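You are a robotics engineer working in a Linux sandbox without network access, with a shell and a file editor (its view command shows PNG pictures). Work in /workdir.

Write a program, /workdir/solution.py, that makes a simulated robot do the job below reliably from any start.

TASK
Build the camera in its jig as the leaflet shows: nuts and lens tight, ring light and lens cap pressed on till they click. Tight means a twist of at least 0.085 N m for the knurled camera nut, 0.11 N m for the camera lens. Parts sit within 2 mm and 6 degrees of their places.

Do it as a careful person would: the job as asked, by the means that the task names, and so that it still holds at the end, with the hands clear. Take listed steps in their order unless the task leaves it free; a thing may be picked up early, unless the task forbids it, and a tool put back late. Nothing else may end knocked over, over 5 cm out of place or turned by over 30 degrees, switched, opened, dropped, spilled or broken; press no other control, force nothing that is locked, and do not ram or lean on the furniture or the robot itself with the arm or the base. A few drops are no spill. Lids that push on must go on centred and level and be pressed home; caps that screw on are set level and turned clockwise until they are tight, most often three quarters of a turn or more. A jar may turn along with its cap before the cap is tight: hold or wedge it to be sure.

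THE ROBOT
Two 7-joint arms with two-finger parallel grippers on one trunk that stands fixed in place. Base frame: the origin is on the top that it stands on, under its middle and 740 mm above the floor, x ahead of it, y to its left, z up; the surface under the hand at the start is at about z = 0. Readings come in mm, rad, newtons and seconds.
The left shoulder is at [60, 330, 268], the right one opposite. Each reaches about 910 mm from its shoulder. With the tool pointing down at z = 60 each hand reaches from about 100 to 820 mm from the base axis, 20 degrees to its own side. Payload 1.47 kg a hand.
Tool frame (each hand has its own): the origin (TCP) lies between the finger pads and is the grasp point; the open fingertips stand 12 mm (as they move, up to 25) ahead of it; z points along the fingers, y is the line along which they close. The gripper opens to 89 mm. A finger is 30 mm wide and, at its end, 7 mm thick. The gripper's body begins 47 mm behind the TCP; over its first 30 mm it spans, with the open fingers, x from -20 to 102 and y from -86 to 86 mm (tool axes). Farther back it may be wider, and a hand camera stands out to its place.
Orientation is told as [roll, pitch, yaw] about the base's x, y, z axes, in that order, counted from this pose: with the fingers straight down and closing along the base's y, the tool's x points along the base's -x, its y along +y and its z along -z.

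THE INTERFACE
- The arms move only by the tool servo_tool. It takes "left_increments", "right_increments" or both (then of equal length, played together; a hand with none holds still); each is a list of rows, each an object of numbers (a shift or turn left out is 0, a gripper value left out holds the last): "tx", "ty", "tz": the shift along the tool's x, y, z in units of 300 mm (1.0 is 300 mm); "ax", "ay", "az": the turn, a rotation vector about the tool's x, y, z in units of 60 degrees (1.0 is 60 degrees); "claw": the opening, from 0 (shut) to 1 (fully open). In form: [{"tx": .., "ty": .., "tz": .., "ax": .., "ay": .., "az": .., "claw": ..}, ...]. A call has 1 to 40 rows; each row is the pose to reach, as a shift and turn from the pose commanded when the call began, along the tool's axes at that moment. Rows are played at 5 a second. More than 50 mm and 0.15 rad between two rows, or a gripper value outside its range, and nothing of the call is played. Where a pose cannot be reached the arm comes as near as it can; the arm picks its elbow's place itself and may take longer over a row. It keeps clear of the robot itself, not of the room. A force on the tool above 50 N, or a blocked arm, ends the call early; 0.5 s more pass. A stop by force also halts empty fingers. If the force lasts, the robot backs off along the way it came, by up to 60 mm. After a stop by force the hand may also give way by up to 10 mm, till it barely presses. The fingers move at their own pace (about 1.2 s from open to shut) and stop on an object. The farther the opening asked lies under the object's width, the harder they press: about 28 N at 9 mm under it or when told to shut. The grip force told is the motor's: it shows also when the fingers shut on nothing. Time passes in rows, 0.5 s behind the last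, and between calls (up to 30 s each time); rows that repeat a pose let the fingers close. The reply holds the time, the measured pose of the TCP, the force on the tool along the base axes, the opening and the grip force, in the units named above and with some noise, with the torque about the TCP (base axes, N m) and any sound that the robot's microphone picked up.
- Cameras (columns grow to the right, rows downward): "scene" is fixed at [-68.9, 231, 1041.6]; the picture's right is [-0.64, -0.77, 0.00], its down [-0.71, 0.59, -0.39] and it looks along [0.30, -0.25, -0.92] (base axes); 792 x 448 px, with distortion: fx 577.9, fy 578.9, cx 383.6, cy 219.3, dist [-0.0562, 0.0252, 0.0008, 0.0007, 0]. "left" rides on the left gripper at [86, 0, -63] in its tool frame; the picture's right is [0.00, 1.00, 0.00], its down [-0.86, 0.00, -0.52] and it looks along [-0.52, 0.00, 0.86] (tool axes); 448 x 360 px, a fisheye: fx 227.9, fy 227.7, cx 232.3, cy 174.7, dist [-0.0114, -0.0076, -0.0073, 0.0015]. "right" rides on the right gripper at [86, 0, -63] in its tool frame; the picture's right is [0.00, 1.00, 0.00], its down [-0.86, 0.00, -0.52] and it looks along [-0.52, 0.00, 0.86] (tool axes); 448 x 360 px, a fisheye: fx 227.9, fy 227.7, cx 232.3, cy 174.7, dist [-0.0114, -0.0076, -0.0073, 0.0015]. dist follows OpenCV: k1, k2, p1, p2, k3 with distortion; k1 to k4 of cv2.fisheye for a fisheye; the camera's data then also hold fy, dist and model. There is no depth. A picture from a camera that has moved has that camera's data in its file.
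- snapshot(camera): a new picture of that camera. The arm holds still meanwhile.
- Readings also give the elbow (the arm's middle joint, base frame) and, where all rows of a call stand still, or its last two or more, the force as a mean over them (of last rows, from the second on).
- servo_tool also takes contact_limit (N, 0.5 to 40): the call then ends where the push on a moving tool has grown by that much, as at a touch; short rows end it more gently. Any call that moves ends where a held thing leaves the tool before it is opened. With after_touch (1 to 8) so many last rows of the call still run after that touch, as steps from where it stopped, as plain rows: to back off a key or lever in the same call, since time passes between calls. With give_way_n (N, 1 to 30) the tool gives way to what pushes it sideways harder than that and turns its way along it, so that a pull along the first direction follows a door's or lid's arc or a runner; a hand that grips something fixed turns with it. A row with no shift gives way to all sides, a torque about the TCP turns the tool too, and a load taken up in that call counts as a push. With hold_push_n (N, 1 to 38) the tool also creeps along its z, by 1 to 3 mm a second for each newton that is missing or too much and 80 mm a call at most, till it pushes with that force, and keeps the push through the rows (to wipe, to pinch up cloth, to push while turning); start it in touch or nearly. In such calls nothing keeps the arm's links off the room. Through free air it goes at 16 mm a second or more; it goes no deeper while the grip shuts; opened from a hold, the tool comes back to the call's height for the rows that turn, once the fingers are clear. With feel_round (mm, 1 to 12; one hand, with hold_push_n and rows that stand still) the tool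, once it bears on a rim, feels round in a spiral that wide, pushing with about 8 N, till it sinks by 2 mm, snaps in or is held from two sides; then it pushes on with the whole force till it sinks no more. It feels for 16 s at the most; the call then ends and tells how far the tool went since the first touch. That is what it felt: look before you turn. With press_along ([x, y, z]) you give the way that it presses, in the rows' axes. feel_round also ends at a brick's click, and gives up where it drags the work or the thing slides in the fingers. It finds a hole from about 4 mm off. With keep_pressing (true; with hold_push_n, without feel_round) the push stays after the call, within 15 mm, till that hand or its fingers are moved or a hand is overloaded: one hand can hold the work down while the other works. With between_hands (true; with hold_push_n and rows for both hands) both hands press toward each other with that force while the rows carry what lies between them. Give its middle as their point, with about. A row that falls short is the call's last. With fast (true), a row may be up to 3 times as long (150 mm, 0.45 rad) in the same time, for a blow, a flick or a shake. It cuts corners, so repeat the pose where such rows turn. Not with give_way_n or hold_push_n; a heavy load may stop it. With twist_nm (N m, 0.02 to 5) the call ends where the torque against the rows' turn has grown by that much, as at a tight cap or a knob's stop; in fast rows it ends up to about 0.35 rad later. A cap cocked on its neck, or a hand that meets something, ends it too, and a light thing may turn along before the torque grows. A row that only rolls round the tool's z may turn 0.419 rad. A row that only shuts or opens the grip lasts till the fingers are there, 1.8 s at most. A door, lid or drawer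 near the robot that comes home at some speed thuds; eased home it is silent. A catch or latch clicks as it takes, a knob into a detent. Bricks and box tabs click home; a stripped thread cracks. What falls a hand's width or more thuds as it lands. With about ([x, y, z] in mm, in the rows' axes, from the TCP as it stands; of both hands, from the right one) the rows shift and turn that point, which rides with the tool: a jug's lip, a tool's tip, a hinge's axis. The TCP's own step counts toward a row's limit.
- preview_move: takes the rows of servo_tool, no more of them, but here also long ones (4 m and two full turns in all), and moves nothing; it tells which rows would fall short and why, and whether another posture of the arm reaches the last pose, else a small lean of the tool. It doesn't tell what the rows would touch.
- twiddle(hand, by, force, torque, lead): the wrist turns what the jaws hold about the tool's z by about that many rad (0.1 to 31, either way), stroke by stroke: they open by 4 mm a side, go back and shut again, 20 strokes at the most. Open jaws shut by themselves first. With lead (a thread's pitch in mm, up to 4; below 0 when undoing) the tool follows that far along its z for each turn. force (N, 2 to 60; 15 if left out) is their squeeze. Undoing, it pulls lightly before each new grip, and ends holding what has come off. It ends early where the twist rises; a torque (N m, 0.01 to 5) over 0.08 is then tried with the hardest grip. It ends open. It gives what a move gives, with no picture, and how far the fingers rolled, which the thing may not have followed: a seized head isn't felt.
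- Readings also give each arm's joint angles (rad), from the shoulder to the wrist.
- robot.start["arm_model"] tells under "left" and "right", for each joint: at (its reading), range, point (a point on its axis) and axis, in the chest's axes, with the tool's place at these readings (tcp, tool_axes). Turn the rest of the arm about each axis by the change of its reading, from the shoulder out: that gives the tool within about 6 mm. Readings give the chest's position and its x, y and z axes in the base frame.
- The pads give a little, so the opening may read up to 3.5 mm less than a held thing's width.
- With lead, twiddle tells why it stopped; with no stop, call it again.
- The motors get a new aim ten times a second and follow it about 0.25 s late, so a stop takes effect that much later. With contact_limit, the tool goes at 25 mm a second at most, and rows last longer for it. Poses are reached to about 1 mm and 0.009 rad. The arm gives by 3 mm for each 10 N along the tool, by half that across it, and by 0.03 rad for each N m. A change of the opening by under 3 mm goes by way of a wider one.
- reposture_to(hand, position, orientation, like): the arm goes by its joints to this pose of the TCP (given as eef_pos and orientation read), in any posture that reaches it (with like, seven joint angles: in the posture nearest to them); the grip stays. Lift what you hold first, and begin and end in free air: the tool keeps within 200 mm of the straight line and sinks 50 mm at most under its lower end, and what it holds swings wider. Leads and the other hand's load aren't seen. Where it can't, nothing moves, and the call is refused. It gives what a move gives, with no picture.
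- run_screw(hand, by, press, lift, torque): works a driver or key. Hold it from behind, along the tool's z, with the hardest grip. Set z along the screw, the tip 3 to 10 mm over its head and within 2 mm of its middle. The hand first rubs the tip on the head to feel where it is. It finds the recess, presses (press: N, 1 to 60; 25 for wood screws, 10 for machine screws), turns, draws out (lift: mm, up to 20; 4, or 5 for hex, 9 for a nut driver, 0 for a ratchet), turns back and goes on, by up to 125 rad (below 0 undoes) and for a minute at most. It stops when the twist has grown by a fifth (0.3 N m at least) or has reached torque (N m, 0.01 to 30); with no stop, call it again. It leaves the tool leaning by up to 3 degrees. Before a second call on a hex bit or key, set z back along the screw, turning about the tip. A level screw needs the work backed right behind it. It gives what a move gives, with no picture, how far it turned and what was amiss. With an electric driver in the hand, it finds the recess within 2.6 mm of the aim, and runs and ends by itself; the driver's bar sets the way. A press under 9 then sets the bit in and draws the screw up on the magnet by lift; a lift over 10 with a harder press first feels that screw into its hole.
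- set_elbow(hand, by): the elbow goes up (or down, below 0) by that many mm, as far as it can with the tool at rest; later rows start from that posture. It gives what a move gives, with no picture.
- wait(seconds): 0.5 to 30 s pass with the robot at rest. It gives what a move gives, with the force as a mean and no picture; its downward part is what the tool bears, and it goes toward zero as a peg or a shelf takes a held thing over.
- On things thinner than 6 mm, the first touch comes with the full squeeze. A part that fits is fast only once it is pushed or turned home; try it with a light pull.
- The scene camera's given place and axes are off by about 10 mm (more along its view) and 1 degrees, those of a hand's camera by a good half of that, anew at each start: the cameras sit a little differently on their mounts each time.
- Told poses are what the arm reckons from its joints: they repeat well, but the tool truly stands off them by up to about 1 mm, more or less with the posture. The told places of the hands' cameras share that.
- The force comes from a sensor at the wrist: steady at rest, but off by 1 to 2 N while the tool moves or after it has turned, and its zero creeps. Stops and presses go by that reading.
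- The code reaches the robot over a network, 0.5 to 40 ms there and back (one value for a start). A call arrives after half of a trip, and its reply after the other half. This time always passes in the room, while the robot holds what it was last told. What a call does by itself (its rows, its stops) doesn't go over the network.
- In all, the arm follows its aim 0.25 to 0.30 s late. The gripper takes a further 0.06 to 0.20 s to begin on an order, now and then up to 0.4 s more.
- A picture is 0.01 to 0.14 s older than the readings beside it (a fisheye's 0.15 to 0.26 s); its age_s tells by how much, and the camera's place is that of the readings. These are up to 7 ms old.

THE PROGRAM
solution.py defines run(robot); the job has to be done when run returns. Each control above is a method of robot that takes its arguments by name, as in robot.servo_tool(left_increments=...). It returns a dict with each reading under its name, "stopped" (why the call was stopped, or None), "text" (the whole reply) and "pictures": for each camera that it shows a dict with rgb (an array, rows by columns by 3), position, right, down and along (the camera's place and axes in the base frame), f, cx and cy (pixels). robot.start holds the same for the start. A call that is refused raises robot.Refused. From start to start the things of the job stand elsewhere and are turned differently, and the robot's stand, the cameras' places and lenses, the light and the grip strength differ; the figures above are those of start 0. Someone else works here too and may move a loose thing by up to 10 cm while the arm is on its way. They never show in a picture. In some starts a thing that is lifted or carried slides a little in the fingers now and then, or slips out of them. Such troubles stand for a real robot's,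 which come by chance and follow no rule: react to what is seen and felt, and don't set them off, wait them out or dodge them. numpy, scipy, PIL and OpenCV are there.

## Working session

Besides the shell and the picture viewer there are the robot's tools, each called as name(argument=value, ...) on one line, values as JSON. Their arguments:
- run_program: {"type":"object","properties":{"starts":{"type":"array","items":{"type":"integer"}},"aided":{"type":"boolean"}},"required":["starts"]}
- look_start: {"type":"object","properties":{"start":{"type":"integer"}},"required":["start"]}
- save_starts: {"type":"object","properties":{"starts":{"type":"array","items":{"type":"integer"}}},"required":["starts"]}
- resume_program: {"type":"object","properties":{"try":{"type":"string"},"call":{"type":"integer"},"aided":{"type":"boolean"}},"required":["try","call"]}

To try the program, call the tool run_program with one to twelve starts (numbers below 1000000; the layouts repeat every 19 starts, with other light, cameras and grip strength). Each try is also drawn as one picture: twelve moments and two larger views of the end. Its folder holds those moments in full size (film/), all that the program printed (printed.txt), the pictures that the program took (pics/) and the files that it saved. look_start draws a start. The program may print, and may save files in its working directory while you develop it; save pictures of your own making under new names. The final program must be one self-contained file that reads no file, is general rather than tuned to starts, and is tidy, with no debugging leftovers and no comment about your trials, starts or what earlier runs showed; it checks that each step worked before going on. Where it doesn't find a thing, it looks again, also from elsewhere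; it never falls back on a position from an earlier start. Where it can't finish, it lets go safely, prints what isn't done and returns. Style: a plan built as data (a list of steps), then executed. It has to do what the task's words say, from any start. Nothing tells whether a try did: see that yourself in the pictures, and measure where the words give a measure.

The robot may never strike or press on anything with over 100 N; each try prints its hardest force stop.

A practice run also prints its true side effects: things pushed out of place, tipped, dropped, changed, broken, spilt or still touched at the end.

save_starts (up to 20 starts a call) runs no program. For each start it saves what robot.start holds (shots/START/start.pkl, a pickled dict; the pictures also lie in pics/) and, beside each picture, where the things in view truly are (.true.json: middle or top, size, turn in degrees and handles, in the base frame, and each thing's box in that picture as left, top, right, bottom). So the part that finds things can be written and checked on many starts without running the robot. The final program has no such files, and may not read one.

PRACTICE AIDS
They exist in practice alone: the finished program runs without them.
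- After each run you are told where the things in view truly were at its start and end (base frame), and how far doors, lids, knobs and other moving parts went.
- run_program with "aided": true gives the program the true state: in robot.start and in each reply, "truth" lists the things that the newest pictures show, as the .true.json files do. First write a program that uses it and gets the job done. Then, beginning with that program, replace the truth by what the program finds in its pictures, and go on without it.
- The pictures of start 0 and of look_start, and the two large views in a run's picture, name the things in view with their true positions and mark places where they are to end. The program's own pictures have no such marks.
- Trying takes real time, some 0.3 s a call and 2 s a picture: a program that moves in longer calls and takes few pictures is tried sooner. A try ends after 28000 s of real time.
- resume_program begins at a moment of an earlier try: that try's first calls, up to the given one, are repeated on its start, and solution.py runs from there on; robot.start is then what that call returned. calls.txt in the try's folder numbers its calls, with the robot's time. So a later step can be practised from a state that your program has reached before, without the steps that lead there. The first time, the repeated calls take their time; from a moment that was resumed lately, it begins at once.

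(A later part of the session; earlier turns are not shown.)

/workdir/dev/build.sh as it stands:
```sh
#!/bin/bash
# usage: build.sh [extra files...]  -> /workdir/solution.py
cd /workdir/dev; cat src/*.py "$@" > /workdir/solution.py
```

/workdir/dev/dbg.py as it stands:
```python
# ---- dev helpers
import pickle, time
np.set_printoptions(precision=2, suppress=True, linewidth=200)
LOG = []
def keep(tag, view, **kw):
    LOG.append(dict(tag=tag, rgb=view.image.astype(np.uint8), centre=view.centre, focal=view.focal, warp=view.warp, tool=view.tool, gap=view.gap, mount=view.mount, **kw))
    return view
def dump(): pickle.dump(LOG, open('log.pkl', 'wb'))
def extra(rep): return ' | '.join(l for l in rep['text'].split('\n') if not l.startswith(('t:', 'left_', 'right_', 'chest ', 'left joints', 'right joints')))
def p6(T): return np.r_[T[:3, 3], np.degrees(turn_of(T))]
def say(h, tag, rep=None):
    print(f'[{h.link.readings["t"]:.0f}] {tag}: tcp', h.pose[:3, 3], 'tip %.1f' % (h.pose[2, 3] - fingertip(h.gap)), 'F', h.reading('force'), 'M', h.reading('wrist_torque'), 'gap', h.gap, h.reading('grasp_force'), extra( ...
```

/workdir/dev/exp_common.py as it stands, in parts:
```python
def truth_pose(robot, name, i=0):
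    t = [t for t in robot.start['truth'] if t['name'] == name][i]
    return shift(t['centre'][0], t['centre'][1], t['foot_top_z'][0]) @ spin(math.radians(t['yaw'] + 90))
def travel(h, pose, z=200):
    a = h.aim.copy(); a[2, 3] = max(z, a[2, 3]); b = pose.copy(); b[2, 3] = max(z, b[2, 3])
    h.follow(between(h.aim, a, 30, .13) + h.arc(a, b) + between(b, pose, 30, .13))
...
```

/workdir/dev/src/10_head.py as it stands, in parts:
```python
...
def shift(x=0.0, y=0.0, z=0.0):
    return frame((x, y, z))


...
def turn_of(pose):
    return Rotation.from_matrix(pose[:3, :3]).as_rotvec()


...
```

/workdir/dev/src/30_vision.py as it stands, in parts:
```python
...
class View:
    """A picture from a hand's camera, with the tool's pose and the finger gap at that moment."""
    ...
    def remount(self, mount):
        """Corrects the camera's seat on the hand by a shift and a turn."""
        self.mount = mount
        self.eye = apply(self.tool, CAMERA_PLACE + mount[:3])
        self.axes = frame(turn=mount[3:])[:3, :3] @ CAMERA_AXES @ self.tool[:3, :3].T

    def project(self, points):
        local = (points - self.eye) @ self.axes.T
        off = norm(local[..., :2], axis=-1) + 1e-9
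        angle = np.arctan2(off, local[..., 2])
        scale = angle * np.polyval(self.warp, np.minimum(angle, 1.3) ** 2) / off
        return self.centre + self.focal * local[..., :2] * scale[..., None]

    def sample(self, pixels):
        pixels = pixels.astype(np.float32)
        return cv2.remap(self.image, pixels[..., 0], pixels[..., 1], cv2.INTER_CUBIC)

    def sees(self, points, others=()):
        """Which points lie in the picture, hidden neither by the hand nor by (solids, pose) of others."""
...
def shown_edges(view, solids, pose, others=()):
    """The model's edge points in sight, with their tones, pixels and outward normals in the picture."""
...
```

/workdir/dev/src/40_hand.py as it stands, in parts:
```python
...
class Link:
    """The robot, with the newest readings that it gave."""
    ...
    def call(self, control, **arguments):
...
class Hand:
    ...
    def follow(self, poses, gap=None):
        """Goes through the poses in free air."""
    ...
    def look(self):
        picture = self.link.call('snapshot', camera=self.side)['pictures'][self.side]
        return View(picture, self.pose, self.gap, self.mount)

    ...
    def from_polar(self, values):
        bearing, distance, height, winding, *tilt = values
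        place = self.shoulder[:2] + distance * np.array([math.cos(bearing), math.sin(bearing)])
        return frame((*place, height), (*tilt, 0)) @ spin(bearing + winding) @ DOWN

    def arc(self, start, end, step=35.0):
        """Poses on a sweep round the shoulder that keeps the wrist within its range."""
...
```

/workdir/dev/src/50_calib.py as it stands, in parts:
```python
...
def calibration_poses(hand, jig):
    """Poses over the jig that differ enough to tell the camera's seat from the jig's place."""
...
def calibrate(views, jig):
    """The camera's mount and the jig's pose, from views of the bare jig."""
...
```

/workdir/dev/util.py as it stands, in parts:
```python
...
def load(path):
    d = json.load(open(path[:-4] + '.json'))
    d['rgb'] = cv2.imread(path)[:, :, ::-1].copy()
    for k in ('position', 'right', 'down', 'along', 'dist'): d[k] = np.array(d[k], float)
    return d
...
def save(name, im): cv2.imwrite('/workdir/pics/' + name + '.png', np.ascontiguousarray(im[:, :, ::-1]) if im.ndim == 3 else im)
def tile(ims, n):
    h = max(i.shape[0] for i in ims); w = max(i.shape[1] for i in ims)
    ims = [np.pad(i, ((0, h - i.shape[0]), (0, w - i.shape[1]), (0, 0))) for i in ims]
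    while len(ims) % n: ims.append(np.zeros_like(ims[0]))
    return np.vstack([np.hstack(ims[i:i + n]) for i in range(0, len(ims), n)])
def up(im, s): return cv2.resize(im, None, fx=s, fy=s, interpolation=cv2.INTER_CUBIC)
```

resume_program(try="020_start0", call=433, aided=true)

```text
start 0: the program ran to its end; ended at 1042 s after 16 calls; force stops 0; side effects: cam cap is still touched; picture: runs/021_start0/film.png
truly, at the start (base frame, mm): power board middle [417.0, 329.0, 21.0], turned -90.0 degrees; board spacer middle [263.0, 153.0, 8.0], turned -112.0 degrees; board spacer middle [443.0, 153.0, 8.0], turned 68.0 degrees; sensor board middle [417.0, 241.0, 18.0], turned -90.0 degrees; camera shell middle [200.0, 292.0, 17.0], turned 155.0 degrees; front plate middle [509.0, -200.0, 11.0], turned -110.0 degrees; infrared filter middle [251.0, 8.0, 6.0], turned -23.0 degrees; knurled camera nut middle [235.0, 52.0, 8.0], turned -19.0 degrees; knurled camera nut middle [148.0, 53.0, 8.0], turned -35.0 degrees; camera lens middle [124.0, -180.0, 25.0], turned -4.0 degrees; ring light middle [203.0, -65.0, 6.0], turned 6.0 degrees; lens cap middle [453.0, 65.0, 6.0], turned -8.0 degrees; camera board tray middle [355.0, 285.0, 8.0], turned -90.0 degrees; camera optics tray middle [365.0, -136.0, 8.0], turned -92.0 degrees; camera back middle [355.0, 80.0, 47.0], turned -90.0 degrees; camera jig middle [355.0, 80.0, 11.0], turned -90.0 degrees
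truly, at the end (base frame, mm): camera shell middle [356.0, 81.0, 45.0], turned 180.0 degrees; front plate middle [356.0, 81.0, 68.0], turned 90.0 degrees; knurled camera nut middle [375.0, 62.0, 75.0], turned 126.0 degrees; knurled camera nut middle [337.0, 100.0, 75.0], turned -171.0 degrees; camera lens middle [356.0, 81.0, 93.0], turned 79.0 degrees; ring light middle [356.0, 81.0, 100.0], turned 83.0 degrees; lens cap middle [356.0, 81.0, 116.0], turned 58.0 degrees; camera back middle [356.0, 81.0, 47.0], turned -90.0 degrees; camera jig middle [355.0, 80.0, 11.0], turned -90.0 degrees; camera board tray middle [355.0, 285.0, 8.0], turned -90.0 degrees; camera leaflet middle [609.0, 109.0, 133.0], turned -94.0 degrees; camera optics tray middle [365.0, -136.0, 8.0], turned -92.0 degrees; white lead middle [295.0, 637.0, 2.0]; red lead middle [370.0, 637.0, 2.0]; green lead middle [220.0, 637.0, 2.0]; white plug middle [315.0, 519.0, 7.0], turned -180.0 degrees
[355.2  81.3 137.3] [-1.1 -2.1  6.2] [[111.0, 123.0]] 
[355.3  81.3 137.3] [-0.8 -1.8  6.1] [[111.0, 123.0]] 
[355.3  81.3 137.3] [-0.7 -1.4  7.3] [[111.0, 123.0]] 
[355.5  81.5 137.2] [-1.6 -2.5  9.2] [[111.0, 123.0]] 
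[355.4  81.1 136.3] [-2.  -2.9 10. ] [[110.0, 122.0]] heard: snap
[355.4  81.1 136.3] [-2.  -2.8  9.9] [[110.0, 122.0]] 
[355.6  81.3 136.3] [-3.  -4.3 12. ] [[110.0, 122.0]] 
[355.6  81.2 136.3] [-2.6 -3.9 13.1] [[110.0, 122.0]] 
[355.7  81.2 136.2] [-3.1 -4.5 14.7] [[110.0, 122.0]] 
[355.7  81.3 136.2] [-2.8 -6.3 16.8] [[110.0, 122.0]] 
[355.8  81.4 136.2] [-3.4 -7.3 18.6] [[110.0, 122.0]] 
[355.9  81.4 136.2] [-3.4 -7.1 18.5] [[110.0, 122.0]] 
[355.9  81.5 136.2] [-4.2 -7.9 20.6] [[110.0, 122.0]] 
[356.   81.8 135.7] [-4.6 -8.3 21.5] [[110.0, 122.0]] 
[356.   81.8 135.5] [-5.6 -7.9 22.4] [[110.0, 122.0]] 
[355.7  82.  135. ] [-6.  -8.6 23.2] [[110.0, 122.0]]
```

```bash
cd /workdir
cd dev; cat > exp10.py <<'E'
def run(robot):
    link = Link(robot); L, R = Hand(link, 'left'), Hand(link, 'right')
    jig = truth_pose(robot, 'camera back') @ shift(0, 0, -16)
    def go(h, p): h.follow(h.arc(h.aim, p))
    def parked(h): return h.from_polar([h.sign * 0.9, 400, 320, math.pi, 0, 0])
    try:
        go(L, parked(L))
        for h in (R, L):
            V = []
            for b, r in ((0.9, 280), (0.3, 280), (-0.4, 280), (-1.0, 280), (-1.1, 450), (-0.7, 450), (-0.3, 450), (0.15, 450), (0.6, 450)):
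                try: go(h, h.from_polar([h.sign * b, r, 300, math.pi, 0, 0]))
                except Setback as e: print(h.side, b, r, e)
                V.append(h.look())
            C = []
            for i, p in enumerate(calibration_poses(h, jig)):
                if i == 0: travel(h, p, 300)
                else: h.follow(h.arc(h.aim, p))
                C.append(h.look())
            h.mount, h.jig, m = calibrate(C, jig)
            print(h.side, h.mount[:3], np.degrees(h.mount[3:]), p6(inv(jig) @ h.jig), round(m, 2))
            for v in V: v.remount(h.mount); keep('survey', v, side=h.side)
            for v in C: keep('calib', v, side=h.side, pose=h.jig)
            travel(h, parked(h), 300)
        link.call('snapshot', camera='scene')
    finally: dump()
E
./build.sh dbg.py exp_common.py exp10.py
```

```text
(no output)
```

run_program(starts=[1,3,13,14], aided=true)

```text
start 1: the program ran to its end; ended at 114 s after 72 calls; force stops 0; side effects: none; picture: runs/022_start1/film.png
truly, at the start (base frame, mm): power board middle [379.0, 278.0, 21.0], turned -92.0 degrees; board spacer middle [256.0, 372.0, 8.0], turned 113.0 degrees; board spacer middle [51.0, 226.0, 8.0], turned 96.0 degrees; sensor board middle [376.0, 190.0, 18.0], turned -92.0 degrees; camera shell middle [303.0, 237.0, 22.0], turned -92.0 degrees; front plate middle [299.0, 155.0, 15.0], turned 156.0 degrees; infrared filter middle [321.0, -316.0, 6.0], turned -52.0 degrees; knurled camera nut middle [407.0, -4.0, 8.0], turned 4.0 degrees; knurled camera nut middle [386.0, -74.0, 8.0], turned 99.0 degrees; camera lens middle [228.0, -117.0, 30.0], turned -7.0 degrees; ring light middle [372.0, -221.0, 11.0], turned -97.0 degrees; lens cap middle [314.0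, -120.0, 11.0], turned -133.0 degrees; camera optics tray middle [305.0, -175.0, 8.0], turned -90.0 degrees; camera back middle [305.0, 30.0, 47.0], turned -90.0 degrees; camera board tray middle [315.0, 236.0, 8.0], turned -92.0 degrees; camera leaflet middle [578.0, 51.0, 133.0], turned -89.0 degrees
truly, at the end (base frame, mm): power board middle [379.0, 278.0, 21.0], turned -92.0 degrees; board spacer middle [256.0, 372.0, 8.0], turned 113.0 degrees; board spacer middle [51.0, 226.0, 8.0], turned 96.0 degrees; sensor board middle [376.0, 190.0, 18.0], turned -92.0 degrees; camera shell middle [303.0, 237.0, 22.0], turned -92.0 degrees; front plate middle [299.0, 155.0, 15.0], turned 156.0 degrees; infrared filter middle [321.0, -316.0, 6.0], turned -52.0 degrees; knurled camera nut middle [407.0, -4.0, 8.0], turned 4.0 degrees; knurled camera nut middle [386.0, -74.0, 8.0], turned 99.0 degrees; camera lens middle [228.0, -117.0, 30.0], turned -7.0 degrees; ring light middle [372.0, -221.0, 11.0], turned -97.0 degrees; lens cap middle [314.0, -120.0, 11.0], turned -133.0 degrees; red lead middle [320.0, 587.0, 2.0]; white lead middle [245.0, 587.0, 2.0]; yellow lead middle [245.0, -557.0, 2.0]; green lead middle [170.0, 587.0, 2.0]
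right [ 1.18  0.99 -3.86] [-0.03  0.16  0.07] [ 0.1  -0.19 -0.52 -0.    0.    0.03] 0.74
left [ 1.07 -5.98  5.44] [0.48 0.14 0.21] [ 0.2  -0.12 -0.32  0.    0.    0.07] 0.74

start 3: the program ran to its end; ended at 113 s after 72 calls; force stops 0; side effects: none; picture: runs/022_start3/film.png
truly, at the start (base frame, mm): power board middle [317.0, 229.0, 21.0], turned -90.0 degrees; board spacer middle [368.0, 317.0, 8.0], turned 106.0 degrees; board spacer middle [379.0, -47.0, 8.0], turned -36.0 degrees; sensor board middle [317.0, 141.0, 18.0], turned -90.0 degrees; camera shell middle [243.0, 185.0, 22.0], turned -90.0 degrees; front plate middle [171.0, -319.0, 15.0], turned -176.0 degrees; infrared filter middle [218.0, -196.0, 11.0], turned -13.0 degrees; knurled camera nut middle [76.0, -32.0, 8.0], turned -13.0 degrees; knurled camera nut middle [42.0, -253.0, 8.0], turned 13.0 degrees; camera lens middle [121.0, -183.0, 25.0], turned 91.0 degrees; ring light middle [360.0, -398.0, 6.0], turned -38.0 degrees; lens cap middle [235.0, -394.0, 6.0], turned 125.0 degrees; camera leaflet middle [520.0, 31.0, 133.0], turned -90.0 degrees; camera board tray middle [255.0, 185.0, 8.0], turned -90.0 degrees; camera optics tray middle [255.0, -225.0, 8.0], turned -90.0 degrees; camera back middle [255.0, -20.0, 47.0], turned -90.0 degrees
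truly, at the end (base frame, mm): power board middle [317.0, 229.0, 21.0], turned -90.0 degrees; board spacer middle [368.0, 317.0, 8.0], turned 106.0 degrees; board spacer middle [379.0, -47.0, 8.0], turned -36.0 degrees; sensor board middle [317.0, 141.0, 18.0], turned -90.0 degrees; camera shell middle [243.0, 185.0, 22.0], turned -90.0 degrees; front plate middle [171.0, -319.0, 15.0], turned -176.0 degrees; infrared filter middle [218.0, -196.0, 11.0], turned -13.0 degrees; knurled camera nut middle [76.0, -32.0, 8.0], turned -13.0 degrees; knurled camera nut middle [42.0, -253.0, 8.0], turned 13.0 degrees; camera lens middle [121.0, -183.0, 25.0], turned 91.0 degrees; ring light middle [360.0, -398.0, 6.0], turned -38.0 degrees; lens cap middle [235.0, -394.0, 6.0], turned 125.0 degrees; red lead middle [270.0, 537.0, 2.0]; yellow lead middle [195.0, -607.0, 2.0]; white lead middle [195.0, 537.0, 2.0]; yellow plug middle [215.0, -489.0, 7.0], turned 0.0 degrees
right [ 5.01 -2.21 -3.64] [0.31 0.66 0.02] [ 0.18  0.17  0.31 -0.   -0.   -0.08] 0.76
left [  7.87  -0.37 -10.99] [-0.41  0.43  0.82] [-0.04  0.15 -0.63  0.    0.    0.14] 0.81

start 13: the program ran to its end; ended at 111 s after 72 calls; force stops 0; side effects: none; picture: runs/022_start13/film.png
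truly, at the start (base frame, mm): power board middle [402.0, 224.0, 21.0], turned -87.0 degrees; board spacer middle [395.0, 70.0, 6.0], turned -176.0 degrees; board spacer middle [438.0, 1.0, 8.0], turned -172.0 degrees; sensor board middle [407.0, 137.0, 18.0], turned -87.0 degrees; camera shell middle [276.0, 319.0, 17.0], turned 62.0 degrees; front plate middle [364.0, -345.0, 7.0], turned -179.0 degrees; infrared filter middle [311.0, -243.0, 11.0], turned -143.0 degrees; knurled camera nut middle [497.0, -291.0, 8.0], turned 140.0 degrees; knurled camera nut middle [448.0, -266.0, 13.0], turned 24.0 degrees; camera lens middle [166.0, -208.0, 25.0], turned -101.0 degrees; ring light middle [243.0, -60.0, 6.0], turned 5.0 degrees; lens cap middle [244.0, -365.0, 6.0], turned 13.0 degrees; camera board tray middle [342.0, 177.0, 8.0], turned -87.0 degrees; camera back middle [355.0, -20.0, 47.0], turned -90.0 degrees; camera optics tray middle [356.0, -222.0, 8.0], turned -90.0 degrees; camera jig middle [355.0, -20.0, 11.0], turned -90.0 degrees
truly, at the end (base frame, mm): power board middle [402.0, 224.0, 21.0], turned -87.0 degrees; board spacer middle [395.0, 70.0, 6.0], turned -176.0 degrees; board spacer middle [438.0, 1.0, 8.0], turned -172.0 degrees; sensor board middle [407.0, 137.0, 18.0], turned -87.0 degrees; camera shell middle [276.0, 319.0, 17.0], turned 62.0 degrees; front plate middle [364.0, -345.0, 7.0], turned -179.0 degrees; infrared filter middle [311.0, -243.0, 11.0], turned -143.0 degrees; knurled camera nut middle [497.0, -291.0, 8.0], turned 140.0 degrees; knurled camera nut middle [448.0, -266.0, 13.0], turned 24.0 degrees; camera lens middle [166.0, -208.0, 25.0], turned -101.0 degrees; ring light middle [243.0, -60.0, 6.0], turned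 5.0 degrees; lens cap middle [244.0, -365.0, 6.0], turned 13.0 degrees; yellow lead middle [295.0, -607.0, 2.0]; blue lead middle [220.0, -607.0, 2.0]; white lead middle [295.0, 537.0, 2.0]; red lead middle [370.0, 537.0, 2.0]
right [-1.36 -5.6   2.33] [-0.28  0.05  0.43] [-0.1  -0.27 -0.59 -0.   -0.   -0.24] 0.67
left [ 3.18 -1.76 -4.34] [ 0.54 -0.6  -0.17] [0.08 0.4  0.27 0.   0.   0.04] 0.77

start 14: the program ran to its end; ended at 113 s after 73 calls; force stops 0; side effects: none; picture: runs/022_start14/film.png
truly, at the start (base frame, mm): power board middle [417.0, 129.0, 21.0], turned -90.0 degrees; board spacer middle [459.0, 206.0, 8.0], turned 166.0 degrees; board spacer middle [383.0, 223.0, 8.0], turned -125.0 degrees; sensor board middle [417.0, 41.0, 18.0], turned -90.0 degrees; camera shell middle [343.0, 85.0, 22.0], turned -90.0 degrees; front plate middle [409.0, -466.0, 7.0], turned -46.0 degrees; infrared filter middle [256.0, -181.0, 6.0], turned 19.0 degrees; knurled camera nut middle [401.0, -253.0, 13.0], turned -155.0 degrees; knurled camera nut middle [460.0, -100.0, 8.0], turned 108.0 degrees; camera lens middle [396.0, -330.0, 30.0], turned 35.0 degrees; ring light middle [252.0, -484.0, 6.0], turned 19.0 degrees; lens cap middle [332.0, -433.0, 6.0], turned 104.0 degrees; camera back middle [355.0, -120.0, 47.0], turned -90.0 degrees; camera optics tray middle [355.0, -325.0, 8.0], turned -90.0 degrees; camera leaflet middle [605.0, -152.0, 133.0], turned -94.0 degrees; camera jig middle [355.0, -120.0, 11.0], turned -90.0 degrees
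truly, at the end (base frame, mm): power board middle [417.0, 129.0, 21.0], turned -90.0 degrees; board spacer middle [459.0, 206.0, 8.0], turned 166.0 degrees; board spacer middle [383.0, 223.0, 8.0], turned -125.0 degrees; sensor board middle [417.0, 41.0, 18.0], turned -90.0 degrees; camera shell middle [343.0, 85.0, 22.0], turned -90.0 degrees; front plate middle [409.0, -466.0, 7.0], turned -46.0 degrees; infrared filter middle [256.0, -181.0, 6.0], turned 19.0 degrees; knurled camera nut middle [401.0, -253.0, 13.0], turned -155.0 degrees; knurled camera nut middle [460.0, -100.0, 8.0], turned 108.0 degrees; camera lens middle [396.0, -330.0, 30.0], turned 35.0 degrees; ring light middle [252.0, -484.0, 6.0], turned 19.0 degrees; lens cap middle [332.0, -433.0, 6.0], turned 104.0 degrees; yellow plug middle [315.0, -589.0, 7.0], turned 0.0 degrees; yellow plug middle [275.0, -589.0, 7.0], turned 0.0 degrees; yellow lead middle [295.0, -707.0, 2.0]; blue plug middle [240.0, -589.0, 7.0], turned 0.0 degrees
right [-1.63 -2.02  4.66] [-0.11  0.07  0.16] [ 0.24  0.31 -0.32  0.    0.    0.42] 0.71
left [ 5.27 -9.21 -5.35] [1.12 0.27 0.45] [-0.05 -0.16 -3.33  0.    0.    0.2 ] 0.74
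```

```bash
ls -la --time-style=full-iso /workdir/runs/02[2-5]*/printed.txt
```

```text
-rw-r--r-- 1 agent agent 174 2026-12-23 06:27:30.462552743 +0000 /workdir/runs/022_start1/printed.txt
-rw-r--r-- 1 agent agent 171 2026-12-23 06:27:35.902552743 +0000 /workdir/runs/022_start13/printed.txt
-rw-r--r-- 1 agent agent 174 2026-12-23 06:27:33.982552743 +0000 /workdir/runs/022_start14/printed.txt
-rw-r--r-- 1 agent agent 177 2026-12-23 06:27:35.022552743 +0000 /workdir/runs/022_start3/printed.txt
```

```bash
cd /workdir/dev; cat > off.py <<'E'
import pickle, json, time, sys, glob
import numpy as np
exec(''.join(open(f).read() for f in sorted(glob.glob('/workdir/dev/src/*.py'))))
from util import save, tile, up
np.set_printoptions(precision=2, suppress=True, linewidth=200)
def p6(T): return np.r_[T[:3, 3], np.degrees(turn_of(T))]
def as_view(d):
    v = View(dict(rgb=d['rgb'], cx=d['centre'][0], cy=d['centre'][1], f=d['focal'][0], fy=d['focal'][1], dist=d['warp'][3::-1]), d['tool'], d['gap'], d['mount'])
    v.info = d
    return v
def views(run, tag=None, side=None):
    return [as_view(d) for d in pickle.load(open(f'/workdir/runs/{run}/log.pkl', 'rb')) if (tag is None or d['tag'].startswith(tag)) and (side is None or d.get('side') == side)]
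def truths(start):
    out = {}
    for f in glob.glob(f'/workdir/shots/{start % 19}/pics/*.true.json'):
        for t in json.load(open(f))['things']: out[t['name'], tuple(t['centre'])] = t
    return list(out.values())
def draw(v, things, s=2):
    im = up(v.image.clip(0, 255).astype(np.uint8), s)
    for solids, pose in things:
        for p in shown_edges(v, solids, pose)[2]: im[int(np.clip((p[1] + .5) * s, 0, im.shape[0] - 1)), int(np.clip((p[0] + .5) * s, 0, im.shape[1] - 1))] = (255, 0, 255)
    return im
def mosaic(V, z=5, res=1.5):
    x, y = np.meshgrid(np.arange(700, -100, -res), np.arange(650, -650, -res), indexing='ij')
    P = np.stack([x, y, 0 * x + z], -1); L = []
    for v in V:
        im = v.sample(v.project(P)); seen = v.sees(P[::4, ::4].reshape(-1, 3)).reshape(P[::4, ::4].shape[:2])
        seen = cv2.resize(seen.astype(np.uint8), P.shape[1::-1]) > 0
        d = norm(P - v.eye, axis=-1); d[~seen] = 1e9; L.append((im, d))
    k = np.argmin([d for _, d in L], 0)
    return np.take_along_axis(np.array([im for im, _ in L]), k[None, ..., None], 0)[0].clip(0, 255).astype(np.uint8), sum((d < 520).astype(int) for _, d in L)
E
python3 - <<'E'
exec(open('/workdir/dev/off.py').read())
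V = views('022_start3', 'survey')
save('a', tile([v.image.astype(np.uint8) for v in V[:12]], 4))
E
```

```text
(no output)
```

View /workdir/pics/a.png

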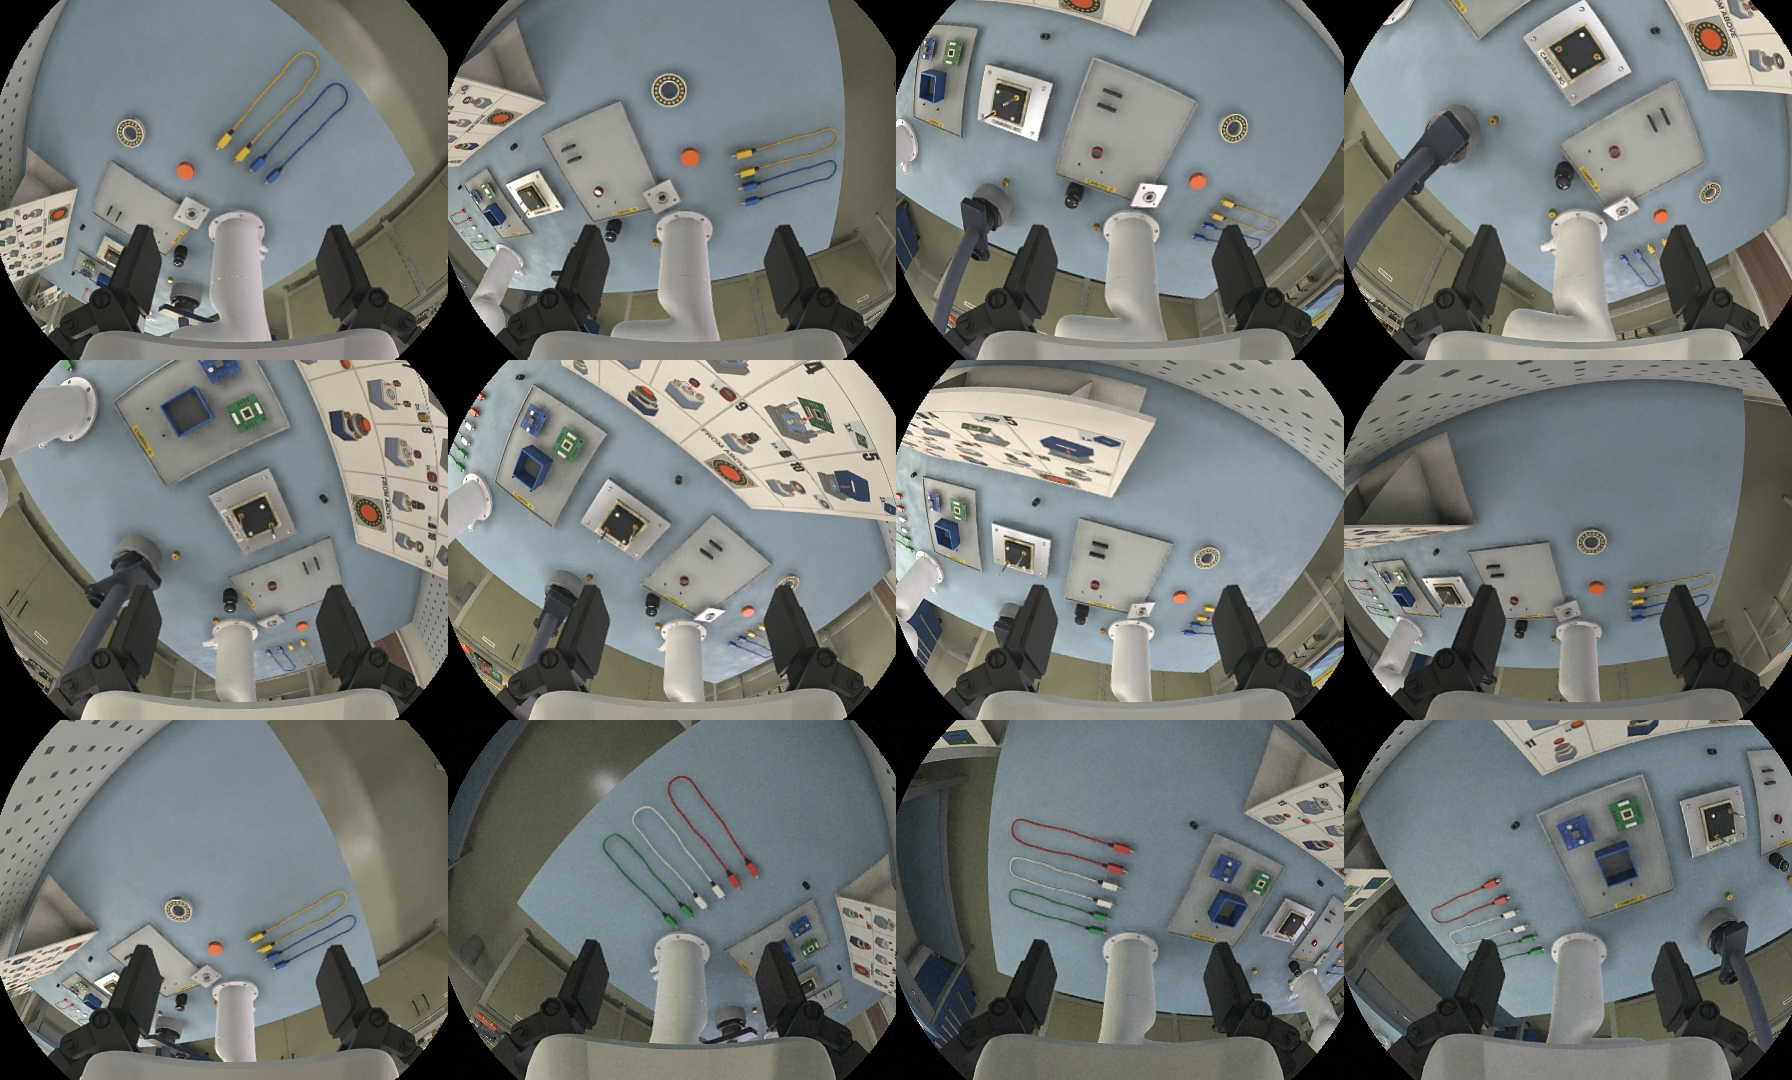

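```bash
cd /workdir/dev; python3 - <<'E'
exec(open('/workdir/dev/off.py').read())
ims=[]
for s in (1,3,13,14):
    V = views(f'022_start{s}', 'survey')
    m,c = mosaic(V, 12, 1.5); ims.append(m[50:470])
save('a', tile(ims, 2))
E
```

```text
(no output)
```

View /workdir/pics/a.png

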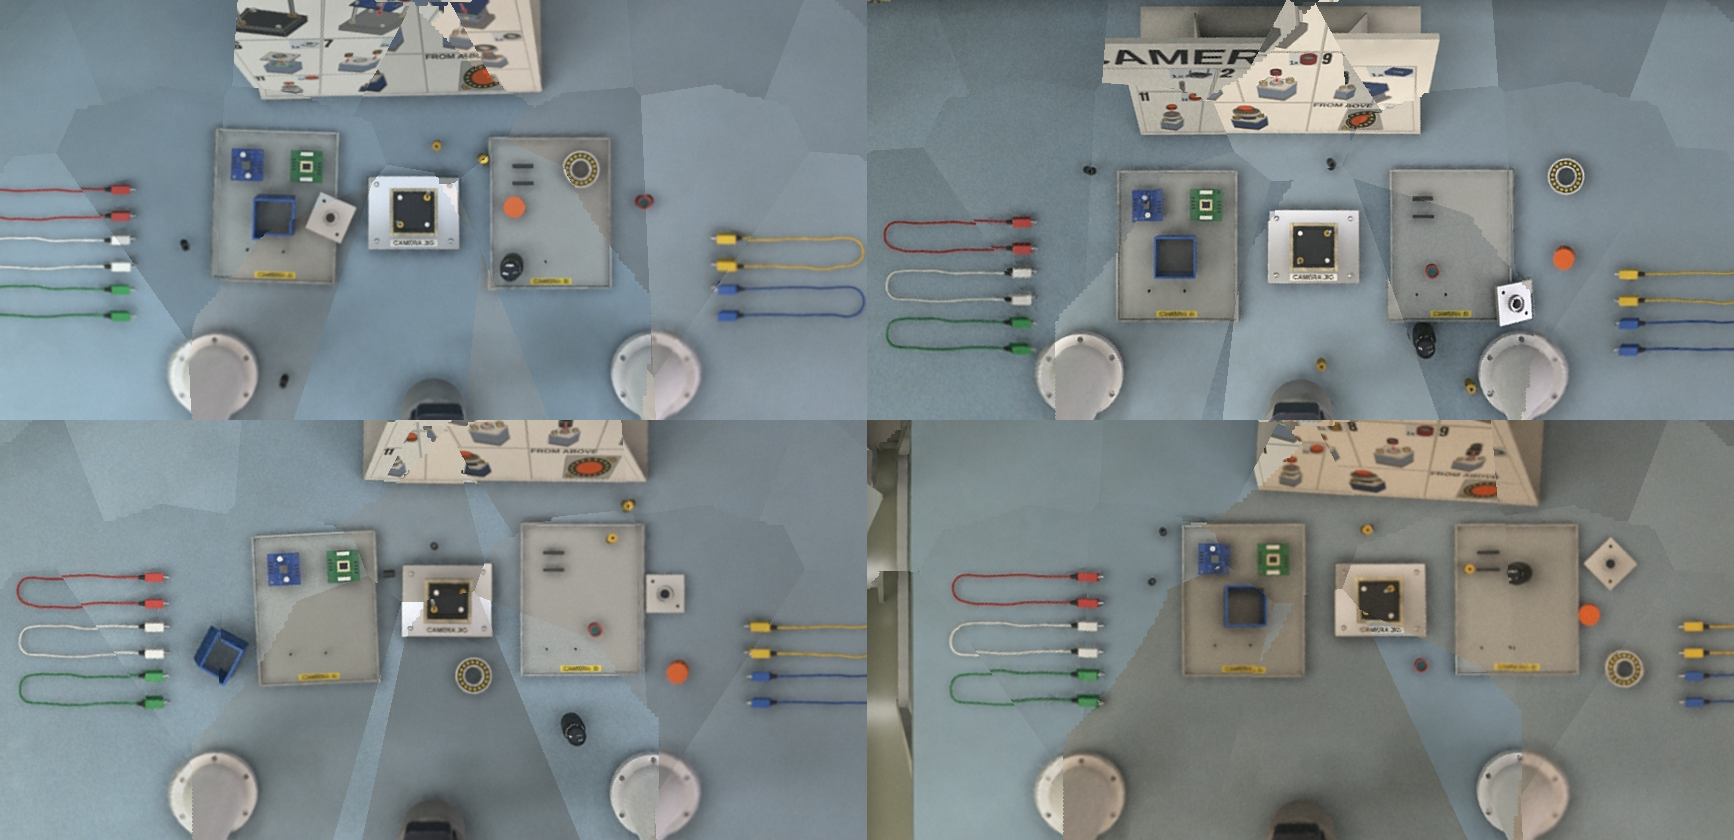

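```bash
cd /workdir/dev; python3 - <<'E'
exec(open('/workdir/dev/off.py').read())
for s in (1,3,14): print([ (t['centre'],t['size'],t['yaw']) for t in truths(s) if t['name']=='camera leaflet'])
V = views('022_start3', 'survey')
# triangulate leaflet corners by side-view rectification
v=V[7]
x,z=np.meshgrid(np.arange(400,640,.5),np.arange(290,-10,-.5))
ims=[]
for v in (V[7],V[8],V[6]):
    ims.append(v.sample(v.project(np.stack([x,0*x+31-210,z],-1))).clip(0,255).astype(np.uint8))
# tray A after boards are lifted, and base
V0=views('020_start0')
x,y=np.meshgrid(np.arange(480,230,-.5),np.arange(395,175,-.5),indexing='ij')
v=[v for v in V0 if v.info['tag'].startswith('placed lens cap')][0]
ims.append(v.sample(v.project(np.stack([x,y,0*x+15],-1))).clip(0,255).astype(np.uint8))
save('a',tile(ims,4))
E
```

```text
[([578.0, 51.0, 133.0], [420.0, 193.0, 265.0], -89.0)]
[([520.0, 31.0, 133.0], [420.0, 193.0, 265.0], -90.0)]
[([605.0, -152.0, 133.0], [420.0, 193.0, 265.0], -94.0)]
```

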